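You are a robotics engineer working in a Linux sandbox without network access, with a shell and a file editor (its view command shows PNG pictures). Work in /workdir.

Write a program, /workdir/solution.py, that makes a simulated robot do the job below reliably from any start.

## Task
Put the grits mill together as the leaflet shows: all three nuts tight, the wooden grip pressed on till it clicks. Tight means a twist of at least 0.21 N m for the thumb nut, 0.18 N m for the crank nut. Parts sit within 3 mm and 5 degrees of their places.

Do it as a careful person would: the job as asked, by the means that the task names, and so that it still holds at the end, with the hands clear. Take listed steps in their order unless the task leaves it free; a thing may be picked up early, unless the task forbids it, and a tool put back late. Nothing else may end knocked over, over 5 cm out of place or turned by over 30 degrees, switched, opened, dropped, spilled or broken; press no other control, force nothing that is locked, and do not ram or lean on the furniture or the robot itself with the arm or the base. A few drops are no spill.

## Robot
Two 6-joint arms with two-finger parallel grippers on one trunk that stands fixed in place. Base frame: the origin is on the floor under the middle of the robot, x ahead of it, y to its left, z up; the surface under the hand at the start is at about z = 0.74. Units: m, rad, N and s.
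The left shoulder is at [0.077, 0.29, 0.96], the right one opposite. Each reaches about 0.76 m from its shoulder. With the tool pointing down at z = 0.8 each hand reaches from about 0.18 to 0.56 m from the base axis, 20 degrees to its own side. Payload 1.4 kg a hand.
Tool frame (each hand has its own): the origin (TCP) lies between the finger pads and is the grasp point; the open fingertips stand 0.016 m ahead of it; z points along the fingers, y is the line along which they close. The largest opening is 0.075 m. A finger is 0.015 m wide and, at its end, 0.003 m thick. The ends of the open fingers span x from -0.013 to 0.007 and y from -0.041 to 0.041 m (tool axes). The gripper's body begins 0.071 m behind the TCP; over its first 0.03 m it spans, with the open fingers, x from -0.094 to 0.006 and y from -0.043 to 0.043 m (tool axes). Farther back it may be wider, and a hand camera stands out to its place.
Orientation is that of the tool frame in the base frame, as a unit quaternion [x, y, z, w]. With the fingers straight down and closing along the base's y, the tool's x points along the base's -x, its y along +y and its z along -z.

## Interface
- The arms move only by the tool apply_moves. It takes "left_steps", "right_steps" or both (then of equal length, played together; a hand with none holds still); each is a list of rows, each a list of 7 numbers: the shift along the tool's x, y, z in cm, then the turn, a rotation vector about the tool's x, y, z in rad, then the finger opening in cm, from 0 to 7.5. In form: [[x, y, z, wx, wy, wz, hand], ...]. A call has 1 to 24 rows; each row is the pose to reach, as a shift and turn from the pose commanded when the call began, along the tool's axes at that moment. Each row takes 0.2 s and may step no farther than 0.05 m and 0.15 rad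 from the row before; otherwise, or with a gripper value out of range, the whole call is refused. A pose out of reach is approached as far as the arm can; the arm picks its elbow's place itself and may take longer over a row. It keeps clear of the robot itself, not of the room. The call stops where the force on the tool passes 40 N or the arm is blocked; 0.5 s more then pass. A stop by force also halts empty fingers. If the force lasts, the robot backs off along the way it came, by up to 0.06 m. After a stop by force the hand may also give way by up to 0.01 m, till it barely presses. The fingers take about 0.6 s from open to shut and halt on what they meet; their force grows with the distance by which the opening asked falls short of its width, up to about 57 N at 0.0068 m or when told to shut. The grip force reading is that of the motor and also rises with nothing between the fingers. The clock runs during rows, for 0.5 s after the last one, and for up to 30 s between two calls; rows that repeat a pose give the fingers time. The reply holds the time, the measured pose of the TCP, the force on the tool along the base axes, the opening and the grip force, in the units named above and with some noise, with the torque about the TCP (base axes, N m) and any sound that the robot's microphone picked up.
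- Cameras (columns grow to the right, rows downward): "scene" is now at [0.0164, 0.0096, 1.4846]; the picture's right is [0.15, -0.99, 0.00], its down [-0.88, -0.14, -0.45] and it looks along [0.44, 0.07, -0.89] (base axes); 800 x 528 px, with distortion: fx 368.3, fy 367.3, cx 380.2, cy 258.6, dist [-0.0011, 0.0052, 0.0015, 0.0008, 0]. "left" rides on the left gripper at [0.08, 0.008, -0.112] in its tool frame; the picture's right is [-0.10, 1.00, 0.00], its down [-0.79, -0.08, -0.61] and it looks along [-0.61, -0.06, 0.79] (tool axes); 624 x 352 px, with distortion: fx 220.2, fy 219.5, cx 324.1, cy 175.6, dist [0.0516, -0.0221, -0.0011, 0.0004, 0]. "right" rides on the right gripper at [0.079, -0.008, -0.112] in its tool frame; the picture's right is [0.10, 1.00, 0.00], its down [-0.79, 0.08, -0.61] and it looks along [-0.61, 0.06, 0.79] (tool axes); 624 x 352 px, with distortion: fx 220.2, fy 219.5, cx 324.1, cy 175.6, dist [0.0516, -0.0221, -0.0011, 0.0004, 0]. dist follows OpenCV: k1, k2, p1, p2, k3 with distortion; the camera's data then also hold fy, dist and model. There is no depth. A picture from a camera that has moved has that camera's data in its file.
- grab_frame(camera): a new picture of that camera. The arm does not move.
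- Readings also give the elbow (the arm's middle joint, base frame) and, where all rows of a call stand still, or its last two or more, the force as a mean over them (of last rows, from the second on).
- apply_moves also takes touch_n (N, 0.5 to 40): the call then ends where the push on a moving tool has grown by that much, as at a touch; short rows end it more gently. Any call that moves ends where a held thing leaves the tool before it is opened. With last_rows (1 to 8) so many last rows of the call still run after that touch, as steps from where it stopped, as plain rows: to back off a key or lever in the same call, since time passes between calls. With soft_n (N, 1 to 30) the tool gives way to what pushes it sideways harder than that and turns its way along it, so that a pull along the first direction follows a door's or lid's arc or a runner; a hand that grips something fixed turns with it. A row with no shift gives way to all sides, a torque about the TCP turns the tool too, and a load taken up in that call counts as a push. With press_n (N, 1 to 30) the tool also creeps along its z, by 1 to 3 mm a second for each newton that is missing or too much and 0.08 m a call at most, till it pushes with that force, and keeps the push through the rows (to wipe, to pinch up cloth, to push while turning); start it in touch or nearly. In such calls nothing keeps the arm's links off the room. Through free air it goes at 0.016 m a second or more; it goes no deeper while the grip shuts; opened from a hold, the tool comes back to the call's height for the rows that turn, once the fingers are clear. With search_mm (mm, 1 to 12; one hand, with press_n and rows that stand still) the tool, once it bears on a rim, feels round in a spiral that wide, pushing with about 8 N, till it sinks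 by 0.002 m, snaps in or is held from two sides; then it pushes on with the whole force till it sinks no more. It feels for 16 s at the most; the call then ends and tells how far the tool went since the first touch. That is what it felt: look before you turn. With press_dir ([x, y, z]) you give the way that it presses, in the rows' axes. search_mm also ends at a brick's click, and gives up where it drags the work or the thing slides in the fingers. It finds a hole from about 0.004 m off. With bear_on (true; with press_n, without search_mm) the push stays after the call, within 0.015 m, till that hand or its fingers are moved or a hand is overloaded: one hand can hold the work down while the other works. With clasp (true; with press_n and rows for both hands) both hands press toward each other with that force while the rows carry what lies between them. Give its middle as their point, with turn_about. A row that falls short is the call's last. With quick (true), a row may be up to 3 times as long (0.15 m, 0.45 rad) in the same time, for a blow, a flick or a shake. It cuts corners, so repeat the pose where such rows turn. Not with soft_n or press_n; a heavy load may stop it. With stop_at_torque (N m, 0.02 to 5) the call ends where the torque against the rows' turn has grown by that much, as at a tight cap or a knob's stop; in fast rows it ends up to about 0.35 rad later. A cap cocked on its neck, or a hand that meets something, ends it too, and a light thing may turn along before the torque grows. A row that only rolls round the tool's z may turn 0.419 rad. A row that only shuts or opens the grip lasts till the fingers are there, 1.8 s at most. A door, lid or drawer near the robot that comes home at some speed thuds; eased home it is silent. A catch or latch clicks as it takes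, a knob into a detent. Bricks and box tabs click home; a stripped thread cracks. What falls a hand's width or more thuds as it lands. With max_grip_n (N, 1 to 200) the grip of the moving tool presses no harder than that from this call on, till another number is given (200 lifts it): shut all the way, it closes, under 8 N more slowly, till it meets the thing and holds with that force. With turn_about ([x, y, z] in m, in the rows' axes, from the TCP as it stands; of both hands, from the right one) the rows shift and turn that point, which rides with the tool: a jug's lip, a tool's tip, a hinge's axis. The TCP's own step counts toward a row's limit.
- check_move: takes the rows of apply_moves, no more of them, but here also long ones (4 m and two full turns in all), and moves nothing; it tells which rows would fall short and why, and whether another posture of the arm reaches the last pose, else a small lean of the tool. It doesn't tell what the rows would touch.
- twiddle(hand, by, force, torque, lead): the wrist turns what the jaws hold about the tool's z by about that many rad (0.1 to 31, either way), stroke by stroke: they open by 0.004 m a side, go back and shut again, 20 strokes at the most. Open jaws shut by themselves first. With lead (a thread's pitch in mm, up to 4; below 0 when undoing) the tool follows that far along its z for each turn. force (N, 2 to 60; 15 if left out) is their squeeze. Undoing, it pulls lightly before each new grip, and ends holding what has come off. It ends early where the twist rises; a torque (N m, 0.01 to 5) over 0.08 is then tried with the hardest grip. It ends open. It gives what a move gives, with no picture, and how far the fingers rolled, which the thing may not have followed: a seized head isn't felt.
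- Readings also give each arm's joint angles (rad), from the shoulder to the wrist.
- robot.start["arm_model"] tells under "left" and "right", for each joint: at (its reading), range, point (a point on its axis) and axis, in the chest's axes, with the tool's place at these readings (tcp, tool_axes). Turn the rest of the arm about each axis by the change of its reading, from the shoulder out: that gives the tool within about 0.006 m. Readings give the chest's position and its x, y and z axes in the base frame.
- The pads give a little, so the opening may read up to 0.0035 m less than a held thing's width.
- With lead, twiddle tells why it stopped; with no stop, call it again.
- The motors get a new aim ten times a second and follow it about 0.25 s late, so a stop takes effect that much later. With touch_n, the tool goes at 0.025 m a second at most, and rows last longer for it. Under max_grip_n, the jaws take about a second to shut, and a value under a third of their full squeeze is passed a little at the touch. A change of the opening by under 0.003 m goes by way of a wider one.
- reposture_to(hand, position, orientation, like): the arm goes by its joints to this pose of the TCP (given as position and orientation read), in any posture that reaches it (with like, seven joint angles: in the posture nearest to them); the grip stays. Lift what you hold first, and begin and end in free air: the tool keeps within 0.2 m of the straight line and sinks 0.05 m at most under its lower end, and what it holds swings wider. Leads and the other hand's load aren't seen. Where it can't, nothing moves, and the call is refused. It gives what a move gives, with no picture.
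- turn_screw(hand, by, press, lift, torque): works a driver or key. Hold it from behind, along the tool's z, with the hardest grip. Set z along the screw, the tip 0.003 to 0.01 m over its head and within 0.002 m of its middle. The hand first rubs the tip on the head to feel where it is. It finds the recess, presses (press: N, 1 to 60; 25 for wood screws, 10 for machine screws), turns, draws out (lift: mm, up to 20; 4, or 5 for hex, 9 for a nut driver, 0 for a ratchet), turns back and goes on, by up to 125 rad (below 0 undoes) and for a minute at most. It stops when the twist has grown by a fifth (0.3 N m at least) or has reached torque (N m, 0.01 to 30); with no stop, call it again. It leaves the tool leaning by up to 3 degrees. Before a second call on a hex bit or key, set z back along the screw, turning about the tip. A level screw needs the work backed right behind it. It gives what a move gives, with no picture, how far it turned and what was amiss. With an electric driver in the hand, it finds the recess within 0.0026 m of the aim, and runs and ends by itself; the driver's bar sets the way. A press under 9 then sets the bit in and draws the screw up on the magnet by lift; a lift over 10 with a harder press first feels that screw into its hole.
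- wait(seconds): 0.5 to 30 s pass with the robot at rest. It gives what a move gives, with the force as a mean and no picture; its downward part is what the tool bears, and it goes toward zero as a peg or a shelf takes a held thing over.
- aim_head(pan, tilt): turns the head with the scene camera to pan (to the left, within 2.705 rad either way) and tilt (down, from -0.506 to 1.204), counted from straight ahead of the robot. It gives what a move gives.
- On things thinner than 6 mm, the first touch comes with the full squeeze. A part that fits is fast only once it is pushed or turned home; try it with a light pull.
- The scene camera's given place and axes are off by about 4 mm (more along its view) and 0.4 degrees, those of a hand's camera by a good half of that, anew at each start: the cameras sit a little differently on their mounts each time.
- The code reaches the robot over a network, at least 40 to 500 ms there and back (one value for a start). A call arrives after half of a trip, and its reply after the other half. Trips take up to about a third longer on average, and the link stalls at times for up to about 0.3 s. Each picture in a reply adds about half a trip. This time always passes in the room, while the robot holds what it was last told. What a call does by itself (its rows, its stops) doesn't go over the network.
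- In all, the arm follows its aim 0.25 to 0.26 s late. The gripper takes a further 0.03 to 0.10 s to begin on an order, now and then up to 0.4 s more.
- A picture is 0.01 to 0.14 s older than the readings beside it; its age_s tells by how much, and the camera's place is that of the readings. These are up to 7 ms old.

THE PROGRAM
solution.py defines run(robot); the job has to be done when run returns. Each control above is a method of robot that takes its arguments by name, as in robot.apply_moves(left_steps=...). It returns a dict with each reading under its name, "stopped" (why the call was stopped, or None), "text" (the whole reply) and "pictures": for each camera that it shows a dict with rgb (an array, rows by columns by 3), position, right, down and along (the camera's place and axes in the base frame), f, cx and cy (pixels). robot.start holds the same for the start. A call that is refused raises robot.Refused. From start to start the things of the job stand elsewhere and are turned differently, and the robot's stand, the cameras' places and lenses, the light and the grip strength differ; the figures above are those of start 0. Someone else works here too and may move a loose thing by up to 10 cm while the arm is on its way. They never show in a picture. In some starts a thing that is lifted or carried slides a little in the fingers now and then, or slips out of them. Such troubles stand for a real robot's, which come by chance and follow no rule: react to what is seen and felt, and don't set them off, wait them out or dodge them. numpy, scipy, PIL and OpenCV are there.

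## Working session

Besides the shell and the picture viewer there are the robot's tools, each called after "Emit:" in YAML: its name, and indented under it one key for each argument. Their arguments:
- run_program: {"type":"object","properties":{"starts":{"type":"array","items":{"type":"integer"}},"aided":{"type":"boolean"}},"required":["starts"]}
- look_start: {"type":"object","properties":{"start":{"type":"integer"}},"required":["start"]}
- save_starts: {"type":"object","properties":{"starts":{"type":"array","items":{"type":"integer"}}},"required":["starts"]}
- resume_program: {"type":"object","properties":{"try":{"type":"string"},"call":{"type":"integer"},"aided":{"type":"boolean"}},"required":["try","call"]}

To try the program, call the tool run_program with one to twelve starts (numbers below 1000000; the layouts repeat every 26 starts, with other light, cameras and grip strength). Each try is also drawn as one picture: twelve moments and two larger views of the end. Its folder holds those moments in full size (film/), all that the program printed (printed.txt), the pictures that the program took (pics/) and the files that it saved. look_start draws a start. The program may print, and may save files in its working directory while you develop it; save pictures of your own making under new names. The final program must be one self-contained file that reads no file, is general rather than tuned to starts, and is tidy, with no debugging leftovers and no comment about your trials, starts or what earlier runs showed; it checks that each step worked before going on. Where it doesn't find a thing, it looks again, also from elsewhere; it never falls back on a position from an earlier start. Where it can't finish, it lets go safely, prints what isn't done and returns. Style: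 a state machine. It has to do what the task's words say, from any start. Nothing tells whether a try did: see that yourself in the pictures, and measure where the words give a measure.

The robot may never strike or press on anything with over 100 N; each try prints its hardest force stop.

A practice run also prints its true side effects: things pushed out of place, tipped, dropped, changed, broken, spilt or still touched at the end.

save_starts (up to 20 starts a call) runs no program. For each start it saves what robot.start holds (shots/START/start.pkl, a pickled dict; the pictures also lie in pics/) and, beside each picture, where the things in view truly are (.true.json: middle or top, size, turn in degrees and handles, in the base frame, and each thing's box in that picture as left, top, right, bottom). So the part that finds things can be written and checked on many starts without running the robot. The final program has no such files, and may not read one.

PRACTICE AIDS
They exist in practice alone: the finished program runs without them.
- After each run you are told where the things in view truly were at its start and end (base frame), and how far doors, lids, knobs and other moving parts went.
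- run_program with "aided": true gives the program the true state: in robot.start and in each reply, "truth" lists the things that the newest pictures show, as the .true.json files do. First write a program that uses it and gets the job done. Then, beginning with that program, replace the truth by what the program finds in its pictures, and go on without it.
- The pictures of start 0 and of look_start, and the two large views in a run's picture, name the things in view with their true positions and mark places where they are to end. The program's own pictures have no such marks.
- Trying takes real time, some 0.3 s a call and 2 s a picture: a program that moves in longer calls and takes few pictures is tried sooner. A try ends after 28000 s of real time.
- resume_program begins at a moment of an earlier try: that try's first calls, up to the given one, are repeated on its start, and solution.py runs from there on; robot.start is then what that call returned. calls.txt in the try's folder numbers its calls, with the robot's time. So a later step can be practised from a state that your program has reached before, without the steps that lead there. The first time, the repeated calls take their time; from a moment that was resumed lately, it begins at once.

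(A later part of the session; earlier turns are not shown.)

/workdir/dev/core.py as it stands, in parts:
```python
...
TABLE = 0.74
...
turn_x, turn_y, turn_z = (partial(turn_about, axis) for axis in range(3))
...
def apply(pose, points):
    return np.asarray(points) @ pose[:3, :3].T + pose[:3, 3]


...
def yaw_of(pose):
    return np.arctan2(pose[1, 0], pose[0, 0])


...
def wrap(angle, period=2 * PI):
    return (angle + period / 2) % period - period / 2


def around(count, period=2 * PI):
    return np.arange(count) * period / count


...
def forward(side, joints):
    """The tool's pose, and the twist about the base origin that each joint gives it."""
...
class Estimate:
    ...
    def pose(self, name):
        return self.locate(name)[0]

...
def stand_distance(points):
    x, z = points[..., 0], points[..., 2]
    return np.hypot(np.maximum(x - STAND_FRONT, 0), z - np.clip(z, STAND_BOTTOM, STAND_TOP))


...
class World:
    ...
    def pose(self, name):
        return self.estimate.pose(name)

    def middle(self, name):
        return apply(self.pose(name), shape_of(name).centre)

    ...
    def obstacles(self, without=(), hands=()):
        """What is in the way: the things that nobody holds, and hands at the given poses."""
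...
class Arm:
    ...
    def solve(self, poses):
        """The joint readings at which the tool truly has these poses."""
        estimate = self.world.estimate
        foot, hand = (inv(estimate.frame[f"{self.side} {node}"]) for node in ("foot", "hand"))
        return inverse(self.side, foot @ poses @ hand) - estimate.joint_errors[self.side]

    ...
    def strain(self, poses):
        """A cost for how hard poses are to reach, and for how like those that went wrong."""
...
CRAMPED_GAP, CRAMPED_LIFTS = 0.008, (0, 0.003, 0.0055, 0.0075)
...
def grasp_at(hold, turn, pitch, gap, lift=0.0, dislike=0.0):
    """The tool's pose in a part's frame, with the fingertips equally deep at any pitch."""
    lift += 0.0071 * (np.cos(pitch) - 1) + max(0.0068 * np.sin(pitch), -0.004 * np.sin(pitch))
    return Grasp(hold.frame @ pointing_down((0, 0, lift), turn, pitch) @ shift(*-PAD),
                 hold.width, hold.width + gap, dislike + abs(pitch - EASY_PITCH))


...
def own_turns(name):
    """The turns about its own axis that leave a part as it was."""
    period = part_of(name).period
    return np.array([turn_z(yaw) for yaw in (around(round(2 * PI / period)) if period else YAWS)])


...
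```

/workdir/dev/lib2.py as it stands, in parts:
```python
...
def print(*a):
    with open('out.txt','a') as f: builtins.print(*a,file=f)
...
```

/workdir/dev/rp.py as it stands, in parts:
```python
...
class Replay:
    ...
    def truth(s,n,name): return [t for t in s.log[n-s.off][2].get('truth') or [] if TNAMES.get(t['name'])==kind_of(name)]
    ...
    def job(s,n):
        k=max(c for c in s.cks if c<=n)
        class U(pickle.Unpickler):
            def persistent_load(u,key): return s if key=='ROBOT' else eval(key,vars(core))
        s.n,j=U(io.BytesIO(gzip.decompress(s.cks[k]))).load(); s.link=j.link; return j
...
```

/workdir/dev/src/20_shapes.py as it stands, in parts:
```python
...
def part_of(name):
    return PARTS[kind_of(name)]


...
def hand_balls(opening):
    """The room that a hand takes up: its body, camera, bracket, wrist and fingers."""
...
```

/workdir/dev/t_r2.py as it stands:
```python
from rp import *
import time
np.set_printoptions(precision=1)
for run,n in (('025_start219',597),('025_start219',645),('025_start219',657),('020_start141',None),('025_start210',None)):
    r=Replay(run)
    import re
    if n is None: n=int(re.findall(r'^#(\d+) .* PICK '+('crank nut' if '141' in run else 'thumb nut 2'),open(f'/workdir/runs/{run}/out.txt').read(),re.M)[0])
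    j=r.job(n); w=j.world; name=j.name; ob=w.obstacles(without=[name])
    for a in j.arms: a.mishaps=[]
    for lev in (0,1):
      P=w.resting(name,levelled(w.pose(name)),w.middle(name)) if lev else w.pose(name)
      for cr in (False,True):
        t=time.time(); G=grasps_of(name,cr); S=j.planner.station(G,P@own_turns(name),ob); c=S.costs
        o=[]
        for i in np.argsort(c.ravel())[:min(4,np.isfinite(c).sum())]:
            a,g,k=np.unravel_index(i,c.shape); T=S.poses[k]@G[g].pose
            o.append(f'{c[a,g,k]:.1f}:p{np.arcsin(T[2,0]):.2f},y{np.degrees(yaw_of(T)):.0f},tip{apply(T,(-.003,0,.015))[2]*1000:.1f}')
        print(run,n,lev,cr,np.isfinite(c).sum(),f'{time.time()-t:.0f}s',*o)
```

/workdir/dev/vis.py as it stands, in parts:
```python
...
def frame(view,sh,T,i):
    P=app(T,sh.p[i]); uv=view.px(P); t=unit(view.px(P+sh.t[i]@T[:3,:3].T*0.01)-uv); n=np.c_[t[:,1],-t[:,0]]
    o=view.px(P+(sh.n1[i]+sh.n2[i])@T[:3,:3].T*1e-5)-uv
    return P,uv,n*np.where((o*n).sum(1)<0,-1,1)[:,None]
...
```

```bash
cd /workdir/dev/src; cat 45_eyes.py
```

```text
# ---------------------------------------------------------------------------- finding things

Guess = namedtuple("Guess", "score pose spread doubt")
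Trial = namedtuple("Trial", "score estimate scores")
FLAT = (0.012, 0.012, 0.0007, 0.003, 0.003, 0.2)
UNEVEN = (0.012, 0.012, 0.002, 0.2, 0.2, 0.2)
UPRIGHT = (0.002, 0.002, 0.001, 0.02, 0.02, 0)
UNMOVED = (0.002, 0.002, 0.001, 0.02, 0.02, 0.02)
SWUNG = (0.0005, 0.0005, 0.0006, 0.015, 0.03, 0.06)
FINGERS = ["finger+", "finger-"]
PLAIN_ENOUGH = 0.85
BORNE_OUT = 0.35
SWINGING = ["crank", "grip"]


class Eyes:
    """Takes pictures and brings the world into line with them."""

    def __init__(self, world):
        self.world, self.link, self.whites = world, world.link, {}

    def take_picture(self, camera):
        """A new picture, with the robot's hands masked."""
        world, estimate = self.world, self.world.estimate
        view = View(f"{camera} camera", self.link.picture(camera))
        if camera == "scene":
            estimate.put("head", None, view.given, [0.0003] * 3 + [0.001] * 3)
        else:
            self.link.joints[camera] = inverse(camera, view.given @ inv(world.mounts[camera]))
            hand, half = f"{camera} hand", self.link.reading[f"{camera}_grip_width"] / 2
            estimate.put(hand, camera, np.eye(4), [0.0006] * 3 + [0.003] * 3)
            for name, way in zip(FINGERS, (1, -1)):
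                estimate.put(name, hand, shift(y=way * half), [0.0003] * 3 + [0] * 3)
            view.hide_behind([(SHAPES["palm"], inv(estimate.frame[view.camera]))])
        view.hide_behind([(SHAPES["stand"], self.seen(view, None))])
        for side in set(SIDES) - {camera}:
            balls = hand_balls(round(self.link.reading[f"{side}_grip_width"], 2))
            view.hide_balls(apply(self.seen(view, side), balls[:, :3]), balls[:, 3] + 0.012)
        view.white = self.whites.get(view.camera, self.whites.get("scene camera", view.white))
        return view

    def seen(self, view, name):
        """A thing's pose in the camera's frame."""
        return inv(self.world.pose(view.camera)) @ self.world.pose(name)

    def in_view(self, view, names):
        return [name for name in names
                if view.shows(apply(self.seen(view, name), shape_of(name).points[::7])).any()]

    def masked(self, view, names):
        """The same picture, less what the named things cover."""
        view = copy.copy(view)
        items = [(shape_of(name), self.seen(view, name)) for name in self.in_view(view, names)]
        if items:
            view.hide_behind(items)
        return view

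    def clear_for(self, view, names):
        """The same picture, less what covers the named things."""
        return self.masked(view, [name for name in self.world.things if name not in names + BOARDS])

    def balance_white(self, view, points):
        """Take the brightest of some points on the boards or the table as white."""
        points = apply(inv(self.world.pose(view.camera)), points)
        tones = view.sample(view.tones, view.project(points[view.shows(points)]))
        if len(tones) > 200:
            bright = tones[np.argsort(tones[:, 2])[int(0.7 * len(tones)):int(0.92 * len(tones))]]
            view.white = self.whites[view.camera] = np.median(bright, axis=0)
            view.colour_maps.clear()

    def find_table(self, view):
        points = apply(inv(self.world.pose(view.camera)), at_height(GRID, TABLE))
        wood = view.sample(view.likeness("wood"), view.project(points)) * view.shows(points)
        cells = cv2.morphologyEx((cv2.blur(wood, (3, 3)) > 0.4).astype(np.uint8), cv2.MORPH_OPEN,
                                 np.ones((3, 3)))
        _, labels, stats, _ = cv2.connectedComponentsWithStats(cells)
        cells *= (stats[:, cv2.CC_STAT_AREA] > 1500)[labels]
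        if cells.mean() < 0.15:
            raise Setback("the table is not to be seen")
        self.world.table = Table(cv2.morphologyEx(cells, cv2.MORPH_CLOSE, np.ones((1, 45)),
                                                  borderValue=0) | cells)

    @staticmethod
    def scores(estimate, view, names):
        """How well a picture bears out each thing; None for one that hardly shows."""
        scores = {}
        for name, outline in zip(names, estimate.outlines(view, names)):
            borne, total = view.support(outline)
            scores[name] = borne / (total + 2) if total > 5 else None
        return scores

    def colour_spots(self, view, name, near):
        """The places on the table with the most of a thing's colour."""
        world, shape = self.world, shape_of(name)
        points = apply(inv(world.pose(view.camera)),
                       at_height(GRID, TABLE + 0.005 + min(shape.centre[2], 0.025)))
        like = view.sample(view.likeness(shape.colour), view.project(points))
        like *= view.shows(points) & world.table.bears(GRID)
        coarse = max(1, int(shape.radius / CELL / 12))
        like = cv2.blur(like, (coarse, coarse))[::coarse, ::coarse]
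        spots, size = GRID[::coarse, ::coarse], 0.55 * max(shape.radius, 0.012) / CELL / coarse
        blob = sum(weight * cv2.GaussianBlur(like, (0, 0), blur, borderType=cv2.BORDER_CONSTANT)
                   for weight, blur in ((1, size), (-0.7, 2 * size)))
        peaks = (blob > 0.02) & (blob == cv2.dilate(blob, np.ones((9, 9))))
        peaks &= self.is_open(name, spots, near)
        simple = len(part_of(name).rests) == 1 and not part_of(name).period
        return spots[peaks][np.argsort(-blob[peaks])[:14 if simple else 5]]

    def is_open(self, name, spots, near):
        """Whether a thing may be at each spot: close enough, and not where another one is."""
        world, possible = self.world, np.ones(spots.shape[:-1], bool)
        if near is not None:
            possible &= norm(spots - near[:2], axis=-1) < 0.16
        for other in world.things:
            rivals = kind_of(name) == kind_of(other) or (name in LEAFLET and other in LEAFLET)
            if other != name and rivals and other not in world.held.values():
                room = max(shape_of(other).radius * (0.3 if other == "crank" else 0.55), 0.015)
                possible &= norm(spots - world.middle(other)[:2], axis=-1) > room
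        return possible

    def ways_to_lie(self, name, spot):
        """The turns in which a thing may lie at a spot, each with its spread and doubt."""
        part, downhill = part_of(name), self.world.downhill(name, spot, 0.012)
        leans = [0] + [share * part.leans for share in (0.05, 0.45, 0.85)] * bool(downhill.any())
        for rest, lean in product(part.rests, sorted(set(leans))):
            leaning = from_twist(np.r_[0, 0, 0, lean * np.cross((0, 0, 1), downhill)])
            period = part.period or 2 * PI * (abs(np.sin(rest)) > 0.1)
            for yaw in around(max(1, round(period / (0.26 if part.period else 0.52))), period):
                yield (leaning @ turn_z(yaw) @ turn_x(rest), UNEVEN if lean else FLAT,
                       0.02 * bool(lean) + 0.01 * lean + 0.06 * bool(rest) + 0.001 * rest)

    def rough_guess(self, view, name, spot, turn, spread, doubt):
        world, shape = self.world, shape_of(name)
        camera = world.pose(view.camera)
        pose = world.resting(name, turn, spot)
        middle = apply(inv(camera) @ pose, shape.centre)
        reach = min(int((0.4 * shape.radius + 0.008) * view.focal[0] / norm(middle)), 90) + 1
        offset, score = view.best_shift(shape, inv(camera) @ pose, reach)
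        ray = camera[:3, :3] @ view.ray(view.project(middle) + offset)
        for _ in range(2):
            drop = apply(pose, shape.centre)[2] - camera[2, 3]
            pose = world.resting(name, turn, camera[:3, 3] + ray * drop / min(ray[2], -0.1))
        return Guess(score * view.fullness(shape, inv(camera) @ pose) - doubt, pose, spread, doubt)

    def refined(self, view, name, guess):
        trial, shape = Estimate(), shape_of(name)
        trial.put(view.camera, None, self.world.pose(view.camera), [0.001] * 3 + [0.004] * 3)
        put_thing(trial, name, None, guess.pose, guess.spread)
        size = shape.radius / norm((guess.pose - trial.pose(view.camera))[:3, 3]) * view.focal[0]
        trial.fit(view, [name], [width for width in COARSE if width < max(size / 6, 2)] + [0.7])
        pose = trial.pose(name)
        seen = inv(trial.pose(view.camera)) @ pose
        score = (1.3 * (self.scores(trial, view, [name])[name] or 0)
                 + 0.7 * view.colour_match(shape, seen, 0)[0, 0])
        if guess.spread is UNEVEN:
            score -= 40 * np.clip(self.world.hovering(name, pose) - 0.002, 0, 0.004)
        return guess._replace(score=score * view.fullness(shape, seen) - guess.doubt, pose=pose)

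    def misses(self, view, name):
        """Whether a thing's place is in plain sight, and the thing does not show there."""
        view, pose = self.clear_for(view, [name]), self.world.pose(name)
        share = view.fullness(shape_of(name), self.seen(view, name))
        if share <= 0.6:
            return False
        found = self.refined(view, name, Guess(0, pose, UNMOVED, 0))
        return found.score < 0.85 * PLAIN_ENOUGH * share or norm((found.pose - pose)[:3, 3]) > 0.008

    def recognise(self, view, name, near=None, likely=()):
        """Look for a thing, at its likely poses and wherever its colour shows."""
        view, guesses = self.clear_for(view, [name]), []
        for spot in self.colour_spots(view, name, near):
            rough = [self.rough_guess(view, name, spot, *way)
                     for way in self.ways_to_lie(name, spot)]
            rough.sort(key=lambda guess: -guess.score)
            best_of_kind = {guess.doubt: guess for guess in reversed(rough[3:])}
            guesses += rough[:3] + list(best_of_kind.values())
        top = max([guess.score for guess in guesses], default=0)
        return self.adopt(view, name, [*likely, *(g for g in guesses if g.score > top - 0.3)])

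    def adopt(self, view, name, guesses):
        """Set a thing at the best of some guesses, if the picture bears that out."""
        world, view = self.world, self.clear_for(view, [name])
        guesses = [self.refined(view, name, guess) for guess in guesses]
        guesses = [guess for guess in guesses
                   if world.table.bears(apply(guess.pose, shape_of(name).centre)[:2])]
        best = max(guesses, key=lambda guess: guess.score, default=None)
        if best is None or best.score < PLAIN_ENOUGH:
            return False
        pose = best.pose
        if best.spread is FLAT:
            pose = world.resting(name, levelled(pose) if tilt_of(pose) < 0.1 else pose)
        if name in world.mill and abs(wrap(yaw_of(pose) - yaw_of(world.pose(name)))) > PI / 2:
            pose = pose @ turn_z(PI)
        if name == "crank nut" and self.is_reversed(view, pose):
            pose = pose @ shift(z=shape_of(name).height) @ turn_x(PI)
        world.put(name, None, pose, best.spread)
        world.estimate.fit(view, [name], FINE[1:])
        if name in LEAFLET:
            world.settle(name)
        return True

    def is_reversed(self, view, pose):
        """Whether the crank nut's dark hole shows where its cap should, or the other way round."""
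        seen = inv(self.world.pose(view.camera)) @ pose
        facing_away = unit(seen[:3, 3]) @ seen[:3, 2]
        rings = [circle(radius, 0.016 * (facing_away < 0)) for radius in (0.002, 0.008)]
        middle, rim = view.sample(view.tones, view.project(apply(seen, rings)))[..., 2]
        hole = np.median(middle) < np.quantile(rim, 0.35) - 0.13
        return abs(facing_away) > 0.5 and norm(seen[:3, 3]) < 0.35 and hole != (facing_away > 0)

    def fit(self, view, names, widths=COARSE):
        """Fit those of the named things that the picture bears out; gives their scores."""
        world = self.world
        view = self.clear_for(view, names)
        names, doubtful = self.in_view(view, names), {}
        while names:
            trial = world.estimate.fork()
            trial.fit(view, names, widths)
            scores = self.scores(trial, view, names)
            poor = {name: score for name, score in scores.items()
                    if score is not None and score < BORNE_OUT}
            if not poor:
                world.estimate = trial
                return scores | doubtful
            doubtful |= poor
            names = [name for name in names if name not in poor]
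        return doubtful

    def follow(self, view, name, spread, axes=np.eye(4), turns=(0,), least=BORNE_OUT):
        """Catch up with a thing that may have jumped; gives its score."""
        view, before = self.clear_for(view, [name]), self.world.estimate
        best = self.scores(before, view, [name])[name] or 0
        for turn in turns:
            trial = before.fork()
            trial.frame[name] = trial.frame[name] @ turn_z(turn)
            trial.loosen(name, spread, axes)
            trial.shift_onto(view, name, 25)
            trial.fit(view, [name], COARSE[2:])
            score = self.scores(trial, view, [name])[name] or 0
            if score > max(least, best + 0.07 * (self.world.estimate is before)):
                self.world.estimate, best = trial, score
        return best

    def crank_pose(self, swing=0.0):
        """How the crank would hang on the spindle, swung on by an angle."""
        world = self.world
        play = world.off_seat("crank nut")[2, 3] if "crank nut" in world.mill else np.inf
        droop = np.clip(play / 0.024, 0, DROOP)
        return (world.seat("crank") @ turn_z(yaw_of(world.off_seat("crank")) + swing)
                @ shift(z=0.006 * droop) @ turn_y(droop))

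    def try_crank(self, view, names, pose):
        trial, shape = self.world.estimate.fork(), SHAPES["crank"]
        put_thing(trial, "crank", "spindle", pose, SWUNG, pose)
        trial.fit(view, names, COARSE[2:])
        scores, seen = self.scores(trial, view, names), self.seen(view, None) @ trial.pose("crank")
        score = 1.3 * (scores["crank"] or 0) + 0.7 * view.colour_match(shape, seen, 0)[0, 0]
        return Trial(score * view.fullness(shape, seen), trial, scores)

    def find_crank(self, view):
        """Find which way the crank has swung; gives its score and the grip's."""
        shape, names = SHAPES["crank"], [name for name in SWINGING if name in self.world.mill]
        view, to_camera = self.clear_for(view, names), self.seen(view, None)

        def merit(pose):
            seen = to_camera @ pose
            return view.best_shift(shape, seen, 4)[1] * view.fullness(shape, seen)

        in_sight = view.fullness(shape, to_camera @ self.crank_pose())
        trials = [self.try_crank(view, names, self.crank_pose())]
        if trials[0].score < 1.25 * max(in_sight, 0.6):
            swung = sorted(map(self.crank_pose, around(72)[1:]), key=merit)
            others = [self.try_crank(view, names, pose) for pose in swung[-3:]]
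            trials += [trial for trial in others if trial.score > PLAIN_ENOUGH]
        best = max(trials, key=lambda trial: trial.score)
        if best.score < 0.85 * PLAIN_ENOUGH * max(in_sight, 0.5):
            return dict.fromkeys(names, 0.0 if in_sight > 0.6 else None)
        self.world.estimate = best.estimate
        return best.scores

    def look(self, camera, also=()):
        """Take a picture with a hand and place it by the boards, the mill and the fingers."""
        world = self.world
        view = self.take_picture(camera)
        fixed = [name for name in world.mill if name not in SWINGING]
        names = [name for name in world.things
                 if name in [*BOARDS, *fixed, world.held.get(camera), *also]] + FINGERS
        if view.camera not in self.whites:
            world.estimate.fit(view, FINGERS, COARSE[2:])
            world.estimate.shift_onto(self.masked(view, FINGERS), "base", 45)
        view.scores = self.fit(view, names, COARSE[2 * (view.camera in self.whites):])
        if view.camera not in self.whites:
            self.balance_white(view, np.vstack([apply(world.pose(name), shape_of(name).cloud(0.01))
                                                for name in BOARDS]))
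        view = self.masked(view, FINGERS)
        if "crank" in world.mill and self.in_view(view, ["hopper", "crank"]):
            view.scores |= self.find_crank(view)
        return view
```

```bash
cd /workdir/dev/src; cat 65_skills.py; cat ../rp.py; cat ../patch1.txt; cat ../dbg.sh
```

```text
# ---------------------------------------------------------------------------- handwork

PLAINEST_FIRST = ["case", "runner stone", "hopper", "pan", "bed stone", "crank", "thumb nut 1",
                  "thumb nut 2", "grip", "crank nut", "spindle"]
LARGE_PARTS = ["base", "pan", "runner stone", "case", "hopper"]
LEANT = np.array([0, 0, 0, 0.012, 0.012, 0])
IN_HAND = np.array([0.002, 0.0005, 0.0015, 0.015, 0.04, 0.015])
SLID = (0.005, 0.0005, 0.005, 0.03, 0.2, 0.06)
SHOVED = (0.01, 0.01, 0, 0, 0, 0.1)
UNCHECKED = (0.001, 0.001, 0.004, 0.03, 0.03, 0.05)
SEATED = (0.0007, 0.0007, 0.0005, 0.007, 0.007, 0.02)
HOVER, DIP, SUNK = 0.005, 0.007, 0.0035
OFFSETS = np.vstack([(0, 0, 0), circle(0.0015, 0, 6), circle(0.003, 0, 8)])[:, :2]
RUB = np.vstack([circle(0.003, 0, 8), (0.003, 0, 0), (0, 0, 0)])
KEY_STEP, KEY_STEPS = 0.15, 7
WIGGLE = np.array([1, 1, 0, -1, -1, 0])
FIRST_TURN, TRIAL_PULL, TRIAL_SWAY = 0.7, 0.012, 0.008
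SIDEWAYS = (0.0, 0.7, -0.7)


class Worker:
    """The looks and moves that the steps of the job are made of."""

    def __init__(self, robot):
        self.link = Link(robot)
        self.world = World(self.link)
        self.eyes = Eyes(self.world)
        self.arms = [Arm(side, self.world) for side in SIDES]
        self.planner = Planner(self.world, self.arms)
        self.name, self.arm = "base", self.arms[0]      # the part and the arm at work
        self.holder = None                              # the arm that holds the crank still
        self.width = 0.0                                # the width of what was last taken

    @property
    def part(self):
        return part_of(self.name)

    def use(self, arm):
        """Work with one arm, or with none; the idle ones get out of the way."""
        for other in sorted(self.arms, key=lambda other: other is not self.arm):
            if other not in (arm, self.holder):
                other.park()
        self.arm = arm or self.arm

    def overlook(self):
        """Look from above for every loose part that is not where it was."""
        world = self.world
        self.use(None)
        view = self.eyes.take_picture("scene")
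        names = ["base"] + [name for name in PLAINEST_FIRST if name not in world.mill]
        stale = [name for name in names if name in world.things and self.eyes.misses(view, name)]
        stale += world.mill[1:] * ("base" in stale)
        world.things = [name for name in world.things if name not in stale]
        for name in names:
            if name not in world.things and not self.recognise(view, name) and name in stale:
                world.things.append(name)
            world.things += [name for name in world.mill if name not in world.things]

    def recognise(self, view, name, near=None):
        """Look for a part where it was and on the ground; for the spindle first in its socket."""
        world = self.world
        sockets = [Guess(0, world.pose(board) @ turn_z(yaw) @ shift(*SOCKET), UPRIGHT, -0.25)
                   for board, yaw in product(BOARDS, (0, PI))]
        if name == "spindle" and self.eyes.adopt(view, name, sockets):
            world.put("socket", None, levelled(world.pose(name)), 0)
            return True
        likely = [Guess(0, world.pose(name), UNEVEN, 0.03)] if name in world.things else []
        return self.eyes.recognise(view, name, near, likely)

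    def look_at(self, point, distance, arms, aside=0.0):
        """Take a picture of a point with the handier arm; None if none can."""
        choices = [(*arm.viewpoint(point, distance, aside), arm) for arm in arms]
        pose, _, arm = min(choices, key=lambda choice: choice[1]
                           + 2 * norm(point - shoulder(choice[2].side)))
        if pose is None:
            return None
        self.use(arm)
        arm.opening = 0.06
        arm.go(pose)
        return self.eyes.look(arm.side)

    def look_at_mill(self):
        """Take a picture from where the hand is, and make sure of the mill and the load."""
        world, arm = self.world, self.arm
        if arm.held:
            self.check_grip()
            world.estimate.loosen(arm.held, 0.3 * IN_HAND, arm.grasp @ shift(*PAD))
        if "spindle" in world.mill:
            world.estimate.loosen("spindle", LEANT / (1 if "crank" in world.mill else 4), BEARING)
        view = self.eyes.look(arm.side)
        if arm.held and self.eyes.follow(view, arm.held, SLID, arm.grasp @ shift(*PAD)) < BORNE_OUT:
            raise Setback("it sits oddly in the fingers")
        if view.scores.get("base") is not None and view.scores["base"] < BORNE_OUT:
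            self.eyes.follow(view, "base", SHOVED, turns=(0, 0.2, -0.2), least=BORNE_OUT + 0.12)
            large = [name for name in LARGE_PARTS if name in world.mill]
            scores = self.eyes.fit(view, large, COARSE[2:]).values()
            if max((score for score in scores if score is not None), default=1) < BORNE_OUT:
                raise Setback("the base is not where it was")
        if arm.held == "grip" and view.scores.get("crank") == 0:
            raise Setback("the crank is not where it was")
        return view

    def close_in(self, name, arm, grasp):
        """Come up to a part, look at it once more and set the open fingers round it."""
        world = self.world
        self.use(arm)
        arm.opening = grasp.opening
        arm.go(world.pose(name) @ grasp.pose @ shift(z=-APPROACH))
        if name in world.mill:
            gone = self.look_at_mill().scores.get(name) == 0
        else:
            gone = self.eyes.misses(self.eyes.look(arm.side, [name]), name)
            world.settle(name)
        if gone:
            raise Setback(f"the {name} is not where it was")
        goal = world.pose(name) @ grasp.pose
        arm.slide(goal @ shift(z=-0.02))
        if not arm.reach(goal):
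            raise Setback("the fingers met something")

    def take_hold(self, name, arm, grasp):
        self.close_in(name, arm, grasp)
        self.width = grasp.width
        self.close()

    def close(self):
        self.arm.set_fingers(0)
        self.check_grip()

    def take_fresh_hold(self, pause=0.5):
        """Open the fingers for a moment, so that the part can settle."""
        self.arm.relax()
        self.arm.set_fingers(self.width + 0.011)
        self.link.call("wait", seconds=pause)
        self.close()

    def check_grip(self):
        if not self.arm.grips(self.width):
            raise Setback("the fingers do not have it")

    def release(self, arm):
        """Let go and draw the fingers back."""
        self.world.held.pop(arm.side, None)
        if arm.opening == 0:
            if not arm.is_empty():
                arm.relax()
            arm.set_fingers(min(float(arm.reads("grip_width")) + 0.015, 0.075))
        arm.slide(arm.pose @ shift(z=-APPROACH))

    def way_out(self, pose):
        """The shift that frees the part from a pose, in the mill or under the stand too."""
        rise = RISE
        if self.part.host in self.world.mill:
            off = (inv(self.world.seat(self.name)) @ pose)[:3, 3]
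            rise = max(RISE, (self.part.clear - self.part.seat - off[2]) * (norm(off[:2]) < 0.05))
        under = STAND_FRONT + 0.005 - apply(pose, shape_of(self.name).points)[:, 0].min()
        return shift(1.5 * max(under, 0), 0, rise)

    def over_seat(self, height, turn=0.0):
        """The tool's pose that holds the part square over its seat, at a height."""
        yaw = yaw_of(self.world.off_seat(self.name)) + turn + self.yaw_miss()
        return (self.world.seat(self.name) @ shift(z=height - self.part.seat) @ turn_z(yaw)
                @ self.arm.grasp)

    def yaw_miss(self):
        """The turn that brings the case's ears over the studs."""
        return -wrap(yaw_of(self.world.off_seat("case")), PI) if self.name == "case" else 0.0

    def lower(self, height):
        """Let the part down to a height, and free it where it catches."""
        for _ in range(3):
            if (self.arm.descend(self.over_seat(height))
                    or self.world.height(self.name) < self.part.seat + 0.006):
                return
            self.pass_gate(Gate(self.world.height(self.name)))
        raise Setback("it jams on its way down")

    def pass_gate(self, gate):
        """Set the part down on a tight spot, shifted or turned anew each time, till it sinks in."""
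        world, arm, name = self.world, self.arm, self.name
        offsets = np.vstack([np.zeros((KEY_STEPS * gate.keyed, 2)), OFFSETS])
        passes = self.takes_thread if self.part.tight else self.sinks_in
        if name == "crank nut":
            passes, offsets = self.takes_spindle, OFFSETS[[0, 7, 11, 9, 13]]
        for attempt, offset in enumerate(offsets):
            if world.height(name) < gate.height + HOVER / 2:
                arm.slide(self.over_seat(gate.height + HOVER))
            if attempt and gate.keyed:
                turn = -KEY_STEP * (-1) ** ((attempt - 1) // KEY_STEPS)
                arm.slide(self.over_seat(gate.height + HOVER, turn))
            self.look_at_mill()
            off = world.off_seat(name)
            if tilt_of(off) > 0.03 or norm(off[:2, 3]) > 0.005:
                arm.slide(self.over_seat(gate.height + HOVER))
            if passes(gate, self.land(gate, offset)):
                return
        raise Setback("it does not go on")

    def takes_spindle(self, gate, pressed):
        """Rub and turn the crank nut onto its thread; tells whether it took.

        The spindle comes up with a pull, so the nut is only eased off its tip and tried sideways.
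        """
        world, arm = self.world, self.arm
        arm.play(arm.solve(np.array([shift(*step) @ pressed for step in RUB])))
        arm.turn(pressed, world.pose(self.name)[:3, 3], -FIRST_TURN * eased(5))
        low = arm.pose
        for lift in (0.006, 0.009, 0.012):
            if (arm.pose - low)[2, 3] < 0.003:
                arm.slide(shift(z=lift) @ low, 0.006)
        if arm.sway(TRIAL_SWAY) > 0.55:
            arm.slide(self.over_seat(gate.height + HOVER, FIRST_TURN))
            return False
        arm.slide(shift(z=-0.002) @ low, 0.004)
        return True

    def takes_thread(self, gate, pressed):
        """Turn a nut a little and try it with a light pull; one that comes away is turned back."""
        world, arm, name = self.world, self.arm, self.name
        arm.turn(pressed, world.pose(name)[:3, 3], -FIRST_TURN * eased(5))
        low = world.height(name)
        arm.slide(shift(z=TRIAL_PULL) @ arm.pose, 0.006)
        if world.height(name) < low + 0.45 * TRIAL_PULL:
            arm.relax()
            return True
        arm.slide(self.over_seat(gate.height + HOVER, FIRST_TURN))
        return False

    def sinks_in(self, gate, pressed):
        """Wiggle a part that has not sunk in yet; tells whether it has then."""
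        world, arm, name = self.world, self.arm, self.name
        stone = "stone" in name

        def depth():
            return gate.height - world.height(name)

        if depth() < SUNK:
            arm.turn(pressed, world.pose(name)[:3, 3], (0.03 if name == "case" else 0.08) * WIGGLE)
        if not gate.keyed:
            return depth() > SUNK
        for least in (SUNK / 2, 1.3 * SUNK) if stone else (SUNK,):
            if least < depth() < 2 * SUNK:
                pressed = self.over_seat(gate.height - 2 * DIP)
                arm.slide(pressed, 0.004)
                if stone and depth() < 2 * SUNK:
                    arm.turn(pressed, world.pose(name)[:3, 3], 0.14 * WIGGLE)
        return depth() > 2 * SUNK

    def is_fast(self):
        """Whether the part must not be lifted: a nut on its thread, or the grip far on its pin."""
        world, name, part = self.world, self.name, self.part
        if part.host not in world.mill or name not in world.things:
            return False
        aside, rise = norm(world.off_seat(name)[:2, 3]), world.off_seat(name)[2, 3]
        if part.tight:
            return aside < 0.005 and -0.02 < rise < part.gates[0].height - part.seat + 0.002
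        return name == "grip" and aside < 0.012 and -0.02 < rise < 0.008

    def land(self, gate, offset):
        """Line the part up by the wrist and let it down by the shoulder; gives the aim."""
        world, arm = self.world, self.arm
        target = apply(world.seat(self.name), (*offset, gate.height + gate.mouth - self.part.seat))
        for tries_left in (3, 2, 1, 0):
            mouth = apply(world.pose(self.name), (0, 0, gate.mouth))
            rate = point_rates(arm.side, arm.joints, mouth)[:, 1]
            angle = (target - mouth)[2] / rate[2]
            miss = np.r_[(target - mouth - rate * angle)[:2], self.yaw_miss()]
            if norm(miss * (1, 1, 0.07)) < 0.0006 or not tries_left:
                break
            arm.nudge(mouth, miss)
        angle -= DIP / rate[2]
        pressed = shift(*rate * angle) @ arm.pose
        arm.play([arm.joints - SHOULDER_LIFT * angle * share for share in eased(2)])
        return pressed

    def wring(self, start, centre, friction):
        """Turn a nut on till it is well tight or proves to run free; gives the greatest twist."""
        arm, tight, twist, done = self.arm, self.part.tight, 0.0, 0.0
        for more in (0.5, 0.15, 0.15, 0.2, 0.2):
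            arm.turn(start, centre, -done - more * eased(more / 0.06), force=(0, 0, -1))
            twist, done = max(twist, arm.reads("torque")[2] - friction), done + more
            if not 0.5 * tight < twist < 1.7 * tight:
                break
        return twist

    def mount(self, name, rise, spread):
        """Count a part as in the mill, so far above its seat."""
        world = self.world
        pose = world.seat(name) @ shift(z=rise) @ turn_z(yaw_of(world.off_seat(name)))
        world.put(name, part_of(name).host, pose, spread, pose)
        if name not in world.mill:
            world.mill.append(name)
"""Replay a logged run offline from a checkpoint, with the current code."""
import sys,pickle,gzip,io; sys.path[:0]=['/workdir/dev']
from core import *
import core
exec(open('/workdir/dev/truthlib.py').read())
np.set_printoptions(suppress=True,linewidth=200,precision=3)
class Halt(Exception): pass
Grasp.__new__.__defaults__=(0,); Arm.mishaps=[]
class Replay:
    class Refused(Exception): pass
    def __init__(s,run):
        s.log=pickle.load(open(f'/workdir/runs/{run}/log.pkl','rb')); s.cks=pickle.load(open(f'/workdir/runs/{run}/cks.pkl','rb')); s.off=min(s.cks); s.halt=1e9
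    def get(s,n):
        e=dict(s.log[n-s.off][2])
        if 'pictures' in e: e['pictures']={a:dict(p,rgb=cv2.imdecode(p['rgb'],1)) for a,p in e['pictures'].items()}
        return e
    def truth(s,n,name): return [t for t in s.log[n-s.off][2].get('truth') or [] if TNAMES.get(t['name'])==kind_of(name)]
    def grab_frame(s,camera):
        if s.n>=s.halt: raise Halt
        s.n+=1
        while s.log[s.n-s.off][0]!='grab_frame': s.link.note(s.get(s.n)); s.n+=1
        return s.get(s.n)
    def __getattr__(s,c):
        def f(**k):
            if s.n>=s.halt: raise Halt
            if s.log[s.n+1-s.off][0]=='grab_frame': return dict(s.link.reading,stopped=None)
            s.n+=1; return s.get(s.n)
        return f
    def job(s,n):
        k=max(c for c in s.cks if c<=n)
        class U(pickle.Unpickler):
            def persistent_load(u,key): return s if key=='ROBOT' else eval(key,vars(core))
        s.n,j=U(io.BytesIO(gzip.decompress(s.cks[k]))).load(); s.link=j.link; return j
    def upto(s,n):
        """job just before processing picture n -> (job, view)"""
        j=s.job(n-1); f=Eyes.take_picture; box=[]
        def g(e,c):
            v=f(e,c)
            if s.n>=n: box.append(v); raise Halt
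            return v
        Eyes.take_picture=g
        try:
            while 1: j.step()
        except Halt: pass
        finally: Eyes.take_picture=f
        return j,box[0]
def overlay(job,view,names,scale=1,cover=True):
    im=cv2.resize(view.image.clip(0,255).astype(np.uint8),None,fx=scale,fy=scale,interpolation=cv2.INTER_CUBIC)
    if cover: m=cv2.resize(view.cover,im.shape[1::-1],interpolation=0)<9; im[m]=im[m]*[.7,.7,1]
    for o in job.world.estimate.outlines(view,names) if names else []:
        for p in o.pixels: cv2.circle(im,tuple(int(round(x)) for x in (p+.5)*scale-.5),0,(0,255,0),-1)
    return im
def save(im,f='/workdir/v/a.png'): cv2.imwrite(f,im[...,::-1])
def why(j,v,name,near=None,top=3):
    G=[]; f=Eyes.refined
    def g(e,view,n,guess):
        r=f(e,view,n,guess); G.append(r); return r
    Eyes.refined=g
    try: ok=j.recognise(v,name,near)
    finally: Eyes.refined=f
    seen=[]
    for x in sorted(G,key=lambda x:-x.score):
        d=f"{(apply(x.pose,shape_of(name).centre)*100).round().astype(int)}T{round(np.degrees(tilt_of(x.pose))/10)*10}"
        if d not in [s[0] for s in seen]: seen.append((d,x.score))
    print(name,ok,' '.join(f'{d}:{s:.2f}' for d,s in seen[:top]))
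def crop(j,v,point,half,scale,names=()):
    p=v.project(apply(inv(j.world.pose(v.camera)),point)); im=overlay(j,v,list(names),scale)
    return cv2.getRectSubPix(im,(2*half*scale,)*2,tuple(map(float,p*scale)))
def placed(j,v):
    names=[n for n in j.world.things if n in [*BOARDS,*j.world.mill]]+FINGERS
    v.scores=j.eyes.fit(v,names,COARSE[2:]); return j.eyes.masked(v,FINGERS)
def scenes(r): return [i+r.off for i,(c,k,e) in enumerate(r.log) if c=='grab_frame' and k['camera']=='scene']
job.todo=["bed stone","spindle","runner stone","crank","crank nut","grip"]
def land(s,g,o,_land=Worker.land,_k=[0]):
    if s.name=="crank nut":
        a=np.random.default_rng().random()*6.28; r=[.0075,.0045,0][_k[0]] if _k[0]<3 else None; _k[0]+=1
        if r is not None: o=np.array([np.cos(a),np.sin(a)])*r
    return _land(s,g,o)
Worker.land=land
#!/bin/bash
# usage: dbg.sh [STOP-expr] [try call] [patch]
cd /workdir
python - "$@" <<'P'
import sys,pickle,base64
a=sys.argv[1:]+['']*4
ck=base64.b64encode(pickle.load(open(f'runs/{a[1]}/cks.pkl','rb'))[int(a[2])]).decode() if a[1] else ''
open('dev/cfg.py','w').write(f'STOP={a[0] or "False"!r}\nCHECKPOINT={ck!r}\nPATCH={a[3]!r}\n')
P
dev/build.sh dev/truthlib.py dev/cfg.py dev/debug.py
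```

```bash
cd /workdir/dev; OMP_NUM_THREADS=1 timeout 500 python t_r2.py 2>&1 | cut -c1-200; grep -n "crank nut" /workdir/runs/025_start219/out.txt | cut -c1-200 | head -50
```

```text
025_start219 597 0 False 0 0s
025_start219 597 0 True 0 2s
025_start219 597 1 False 0 0s
025_start219 597 1 True 0 2s
025_start219 645 0 False 0 0s
025_start219 645 0 True 1 2s 4.6:p0.62,y177,tip753.0
025_start219 645 1 False 0 0s
025_start219 645 1 True 1 1s 4.8:p0.64,y179,tip751.7
025_start219 657 0 False 0 0s
025_start219 657 0 True 2 2s 4.2:p0.57,y178,tip750.8 4.5:p0.63,y178,tip753.0
025_start219 657 1 False 0 0s
025_start219 657 1 True 2 1s 4.4:p0.58,y179,tip749.5 4.8:p0.64,y179,tip751.7
020_start141 609 0 False 0 0s
020_start141 609 0 True 0 1s
020_start141 609 1 False 0 0s
020_start141 609 1 True 0 1s
025_start210 387 0 False 13 0s 3.3:p0.46,y150,tip744.2 3.3:p0.46,y165,tip744.2 3.3:p0.46,y180,tip744.2 3.3:p0.46,y-165,tip744.2
025_start210 387 0 True 175 1s 1.8:p0.58,y135,tip750.0 1.9:p0.58,y150,tip750.0 1.9:p0.58,y165,tip750.0 2.0:p0.58,y180,tip750.0
025_start210 387 1 False 13 0s 3.2:p0.46,y150,tip744.2 3.2:p0.46,y165,tip744.2 3.2:p0.46,y-180,tip744.2 3.3:p0.46,y-165,tip744.2
025_start210 387 1 True 175 1s 1.8:p0.58,y135,tip750.0 1.9:p0.58,y150,tip750.0 1.9:p0.58,y165,tip750.0 2.0:p0.58,y-180,tip750.0
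26:  rec 9 s crank nut False 
33:  rec 26 s crank nut False 
34:#26 t85 cpu26 SEARCH crank nut
36:  rec 29 r crank nut False 
38:  rec 32 r crank nut True e[-1. -0.  1.] tilt 5/0 yaw -0/-90
39:#32 t101 cpu28 CHOOSE crank nut
352:#594 t1529 cpu203 FIND crank nut
354:  rec 597 r crank nut True e[-0. -2.  1.] tilt 7/0 yaw -0/-90
355:#597 t1537 cpu203 PICK crank nut
358:>>> crank nut: the fingers met something
359:#602 t1549 cpu206 RECOVER crank nut
361:#603 t1551 cpu206 CHOOSE crank nut
362:#605 t1556 cpu206 FIND crank nut
364:  rec 608 r crank nut True e[-0. -2.  1.] tilt 5/0 yaw -0/-90
365:#608 t1563 cpu207 PICK crank nut
368:>>> crank nut: the fingers met something
369:#613 t1577 cpu210 RECOVER crank nut
371:#614 t1579 cpu210 CHOOSE crank nut
372:#616 t1585 cpu210 FIND crank nut
374:  rec 619 r crank nut True e[-0. -2.  1.] tilt 6/0 yaw -0/-90
375:#619 t1591 cpu212 PICK crank nut
378:>>> crank nut: the fingers do not have it
379:#625 t1607 cpu215 RECOVER crank nut
381:#627 t1611 cpu215 CHOOSE crank nut
382:#629 t1617 cpu215 FIND crank nut
384:  rec 632 r crank nut True e[-0. -2.  1.] tilt 6/0 yaw -0/-89
385:#632 t1623 cpu216 PICK crank nut
388:>>> crank nut: the fingers do not have it
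389:#638 t1639 cpu219 RECOVER crank nut
391:#640 t1643 cpu219 CHOOSE crank nut
392:#642 t1648 cpu219 FIND crank nut
394:  rec 645 r crank nut True e[ 0. -2.  1.] tilt 7/0 yaw -1/-89
395:#645 t1655 cpu220 PICK crank nut
396:>>> crank nut: no grasp brings the crank nut on
397:#645 t1655 cpu221 RECOVER crank nut
399:#646 t1660 cpu221 CHOOSE crank nut
400:#648 t1664 cpu222 FIND crank nut
402:  rec 651 r crank nut True e[-0. -2.  1.] tilt 7/0 yaw -1/-89
403:#651 t1671 cpu223 PICK crank nut
404:>>> crank nut: no grasp brings the crank nut on
405:#651 t1671 cpu224 RECOVER crank nut
407:#652 t1676 cpu224 CHOOSE crank nut
408:#654 t1680 cpu225 FIND crank nut
410:  rec 657 r crank nut True e[-0. -2.  1.] tilt 7/0 yaw -1/-89
411:#657 t1687 cpu225 PICK crank nut
414:  hold crank nut 23.900000000000002 60.1 [ 2.5  0.4 -0.5 -1.3  3.9 -3.2] e[-0. -4.  1.] tilt 6/0 yaw -1/-89
415:#663 t1705 cpu230 SET_DOWN crank nut
419:#672 t1726 cpu233 FIND crank nut
421:  rec 678 l crank nut True e[-1. -1. -0.] tilt 0/0 yaw -0/-104
422:#678 t1746 cpu237 PICK crank nut
```

```bash
cd /workdir/dev; cat > t_r3.py <<'E'
from rp import *
np.set_printoptions(precision=1)
r=Replay('025_start219'); j=r.job(597); w=j.world; name=j.name; ob=w.obstacles(without=[name])
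print(w.middle(name)*1000, [ (np.array(t['middle'])*1000) for t in r.truth(597,name)])
P=w.pose(name); hold=part_of(name).holds[0]; print(len(part_of(name).holds), hold.frame[:3,3], hold.width, hold.turns)
for arm in j.arms:
  for yaw in (150,165,180,195,210):
    for lift in (0.003,0.0055,0.0075,0.0095):
      o=[]
      for pitch in np.arange(0.38,0.8,0.06):
        g=grasp_at(hold,0,pitch,CRAMPED_GAP,lift)
        Ts=P@own_turns(name)@g.pose
        Ts=np.array([P@turn_z(a)@g.pose for a in around(72)])
        T=Ts[np.argmin([abs(wrap(yaw_of(t)-np.radians(yaw))) for t in Ts])]
        if not np.isfinite(arm.strain(T)): o.append('   --    '); continue
        b=hand_balls(g.opening); need=np.clip(0.4*b[:,3],0.0006,0.006)
        c=apply(T,b[:,:3]); rd=apply(forward(arm.side,arm.solve(T))[0],b[:,:3])
        s1=(stand_distance(c)-b[:,3]-need).min(); s2=(stand_distance(rd)-0.005-b[:,3]-need).min()
        th=(np.minimum(ob.tree.query(c)[0],c[:,2]-TABLE)-b[:,3]-need).min()
        o.append(f'{s1*1000:3.0f}{s2*1000:3.0f}{th*1000:3.0f}')
      if any('--' not in x for x in o): print(arm.side[0],yaw,lift,'|'.join(o))
E
OMP_NUM_THREADS=1 python t_r3.py; grep -n "crank nut\"" -A6 src/20_shapes.py | head -60; grep -n "stand" src/20_shapes.py
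```

```text
125:    "crank nut": Shape("black", [lathe([(0, 10), (5.2, 10), (5.2, 0), (12.5, 0), (12.5, 12.8),
126-                                        (10.2, 16), (0, 16)])], smooth=True),
127-    "grip": Shape("walnut", [lathe([(0, 20), (4.2, 20), (4.2, 0), (10.6, 0), (10.6, 18.6),
128-                                    (13, 29.4), (13, 32), (9.3, 41), (0, 41)])], smooth=True),
129-    "finger+": finger(1),
130-    "finger-": finger(-1),
131-    "stand": Shape("black", [np.add(plate(0, 167, 23, 0.01, 797, 859, 80), (0, y, 0))
--
214:    "crank nut": Part("spindle", 0.156, 0.185, (Gate(0.163),),
215-                      from_all_sides(0.0105, 0.008, 0.005, 0.025),
216-                      0.2, tight=0.18, gap=0.014, rests=(0, PI / 2, PI), leans=0.9),
217-    "grip": Part("crank", 0.156, 0.19, (Gate(0.174),), from_all_sides(0.031, 0.03, 0.028, 0.025),
218-                 0.1, rests=(0, 1.5, PI), leans=0),
219-}
220-THREAD = 0.00125 / (2 * PI)
--
226:           "hopper", "crank", "crank nut", "grip"]
227-BOARDS = ["board 1", "board 2"]
228-OFF_AXIS = {"thumb nut 1": 0.078, "thumb nut 2": -0.078, "grip": 0.084}
229-SLABS = {"board": (0.125, 0.15, 0.01), "base": (0.1, 0.072, 0.013)}
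230-SOCKET = np.array([0.08, 0.07, 0.01])
231-
232-
131:    "stand": Shape("black", [np.add(plate(0, 167, 23, 0.01, 797, 859, 80), (0, y, 0))Traceback (most recent call last):
  File "/workdir/dev/t_r3.py", line 4, in <module>
    print(w.middle(name)*1000, [ (np.array(t['middle'])*1000) for t in r.truth(597,name)])
                                           ~^^^^^^^^^^
KeyError: 'middle'
```

```bash
cd /workdir/dev; sed -i "s/\[ (np.array(t\['middle'\])\*1000) for t in r.truth(597,name)\]/r.truth(597,name)/" t_r3.py; OMP_NUM_THREADS=1 python t_r3.py; grep -n "def from_all_sides" -A8 src/20_shapes.py
```

```text
[ 167.6 -375.2  749.3] [{'name': 'crank nut', 'centre': [0.168, -0.373, 0.748], 'size': [0.026, 0.026, 0.016], 'yaw': -90.0, 'tilt': 0, 'foot_top_z': [0.74, 0.756]}]
3 [0. 0. 0.] 0.025 1
r 210 0.003    --    |   --    |   --    |   --    |   --    |   --    |   --    |-27-32  6
r 210 0.0055 -27-32  9|   --    |   --    |   --    |   --    |   --    |-27-32  9|-27-32  9
r 210 0.0075 -27-32 11|   --    |   --    |   --    |   --    |   --    |-27-32 11|-27-32 11
r 210 0.0095 -27-32 13|   --    |   --    |   --    |   --    |   --    |-27-32 13|-27-32 13
169:def from_all_sides(top, side, bottom, width):
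170-    """Holds across a small round part, at these heights for a hand from its top, side or bottom."""
171-    return tuple(Hold(shift(z=z) @ turn_y(angle), width, turns)
172-                 for z, angle, turns in ((top, 0, 1), (side, PI / 2, 2), (bottom, PI, 1)))
173-
174-
175-@dataclass(frozen=True)
176-class Part:
177-    """What the job needs to know about a part; heights are above the base's feet."""
```

```bash
cd /workdir/dev; sed -n 1,170p src/10_base.py | grep -v '^$' | sed -n 14,140p
```

```text
from itertools import compress, product
import cv2
import numpy as np
from numpy.linalg import inv, norm
from scipy.spatial import cKDTree
from scipy.spatial.transform import Rotation
PI = np.pi
TABLE = 0.74
STAND_FRONT, STAND_BOTTOM, STAND_TOP = 0.168, 0.79, 0.866       # the slab that bears the arms
SIDES = {"left": 1.0, "right": -1.0}
class Setback(Exception):
    """A step did not work out."""
# ---------------------------------------------------------------------------- rigid motions
def shift(x=0.0, y=0.0, z=0.0):
    return np.array([[1, 0, 0, x], [0, 1, 0, y], [0, 0, 1, z], [0, 0, 0, 1.0]])
def turn_about(axis, angle):
    """The turn about the first, second or third axis, for one angle or for an array of them."""
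    first, second = (axis + 1) % 3, (axis + 2) % 3
    pose = np.zeros((*np.shape(angle), 4, 4))
    pose[..., axis, axis] = pose[..., 3, 3] = 1
    pose[..., first, first] = pose[..., second, second] = np.cos(angle)
    pose[..., second, first], pose[..., first, second] = np.sin(angle), -np.sin(angle)
    return pose
turn_x, turn_y, turn_z = (partial(turn_about, axis) for axis in range(3))
def spin(centre, angle):
    """A turn about the vertical through centre."""
    return shift(*centre[:2]) @ turn_z(angle) @ shift(-centre[0], -centre[1])
def from_twist(twist):
    pose = shift(*twist[:3])
    pose[:3, :3] = cv2.Rodrigues(np.array(twist[3:], float))[0]
    return pose
def to_twist(pose):
    return np.r_[pose[:3, 3], Rotation.from_matrix(pose[:3, :3]).as_rotvec()]
def adjoint(pose):
    rotation = pose[:3, :3]
    return np.block([[rotation, np.cross(pose[:3, 3], rotation.T).T],
                     [np.zeros((3, 3)), rotation]])
def apply(pose, points):
    return np.asarray(points) @ pose[:3, :3].T + pose[:3, 3]
def unit(vectors):
    return vectors / np.maximum(norm(vectors, axis=-1, keepdims=True), 1e-18)
def yaw_of(pose):
    return np.arctan2(pose[1, 0], pose[0, 0])
def tilt_of(pose):
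    return np.arccos(np.clip(pose[2, 2], -1, 1))
def levelled(pose):
    return shift(*pose[:3, 3]) @ turn_z(yaw_of(pose))
def wrap(angle, period=2 * PI):
    return (angle + period / 2) % period - period / 2
def around(count, period=2 * PI):
    return np.arange(count) * period / count
# ---------------------------------------------------------------------------- the arms' geometry
UPPER_ARM, FOREARM, ELBOW_BEND, WRIST = 0.264, 0.25224, 0.24017, 0.074
WRIST_TO_TOOL = np.array([0.044, 0.0, 0.1664])
JOINT_LOW = np.array([-2.583, -1.535, 0.035, -1.535, 0.035, -2.059])
JOINT_HIGH = np.array([3.019, 2.059, 3.054, 1.535, 3.106, 2.059])
def shoulder(side):
    return np.array([0.06, 0.3 * SIDES[side], 0.96])
def bearing(side, point):
    """The direction from the arm's first axis to a point."""
    x, y = point[:2] - shoulder(side)[:2]
    return np.arctan2(y, x)
def forward(side, joints):
    """The tool's pose, and the twist about the base origin that each joint gives it."""
    sign = -SIDES[side]
    links = [(shoulder(side), 2, sign, 0), ((0.02, 0, 0), 1, 1, 0), ((0, 0, UPPER_ARM), 1, 1, 0),
             ((-0.06, 0, 0.245), 1, 1, 0), ((0, 0, WRIST), 0, sign, PI / 2),
             ((0, 0, 0), 2, sign, 0)]
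    pose, points, axes = np.eye(4), [], []
    for angle, (offset, axis, way, zero) in zip(np.moveaxis(joints, -1, 0), links):
        pose = pose @ shift(*offset) @ turn_about(axis, way * (angle - zero))
        points.append(pose[..., :3, 3])
        axes.append(way * pose[..., :3, axis])
    return pose @ shift(*WRIST_TO_TOOL), np.c_[np.cross(points, axes), axes].T
def inverse(side, poses):
    """The joint angles for tool poses; the arm is stretched where it is too short."""
    sign, axes = -SIDES[side], poses[..., :3, :3]
    x, y, z = np.moveaxis(poses[..., :3, 3] - axes @ WRIST_TO_TOOL - shoulder(side), -1, 0)
    azimuth = np.arctan2(y, x)
    c, s = np.cos(azimuth)[..., None], np.sin(azimuth)[..., None]
    ahead = c * axes[..., 0, :] + s * axes[..., 1, :]
    aside = c * axes[..., 1, :] - s * axes[..., 0, :]
    pitch = np.arctan2(ahead[..., 2], axes[..., 2, 2]) % (2 * PI)
    lean = -np.arcsin(np.clip(aside[..., 2], -1, 1))
    roll = np.arctan2(aside[..., 0], aside[..., 1])
    out, up = np.hypot(x, y) - 0.02 - WRIST * np.sin(pitch), z - WRIST * np.cos(pitch)
    cosine = (out ** 2 + up ** 2 - UPPER_ARM ** 2 - FOREARM ** 2) / (2 * UPPER_ARM * FOREARM)
    bend = np.arccos(np.clip(cosine, -1, 1))
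    lift = np.arctan2(out, up) - np.angle(UPPER_ARM + FOREARM * np.exp(1j * bend))
    elbow = bend + ELBOW_BEND
    return np.stack([sign * azimuth, lift, elbow, pitch - lift - elbow,
                     PI / 2 + sign * lean, sign * roll], -1)
def slack(joints):
    """How far postures are from the joints' ends and from a stretched arm."""
    return np.minimum(np.minimum(joints - JOINT_LOW, JOINT_HIGH - joints).min(-1),
                      (joints[..., 2] - ELBOW_BEND - 0.1) / 2)
def point_rates(side, joints, point):
    """The velocity that each joint gives a point which rides with the tool."""
    twists = forward(side, joints)[1]
    return twists[:3] + np.cross(twists[3:].T, point).T
def pointing_down(point, yaw, pitch):
    """A tool pose with the fingers down, leaning by pitch toward the direction yaw."""
    return shift(*point) @ turn_z(yaw) @ turn_y(PI - pitch)
```

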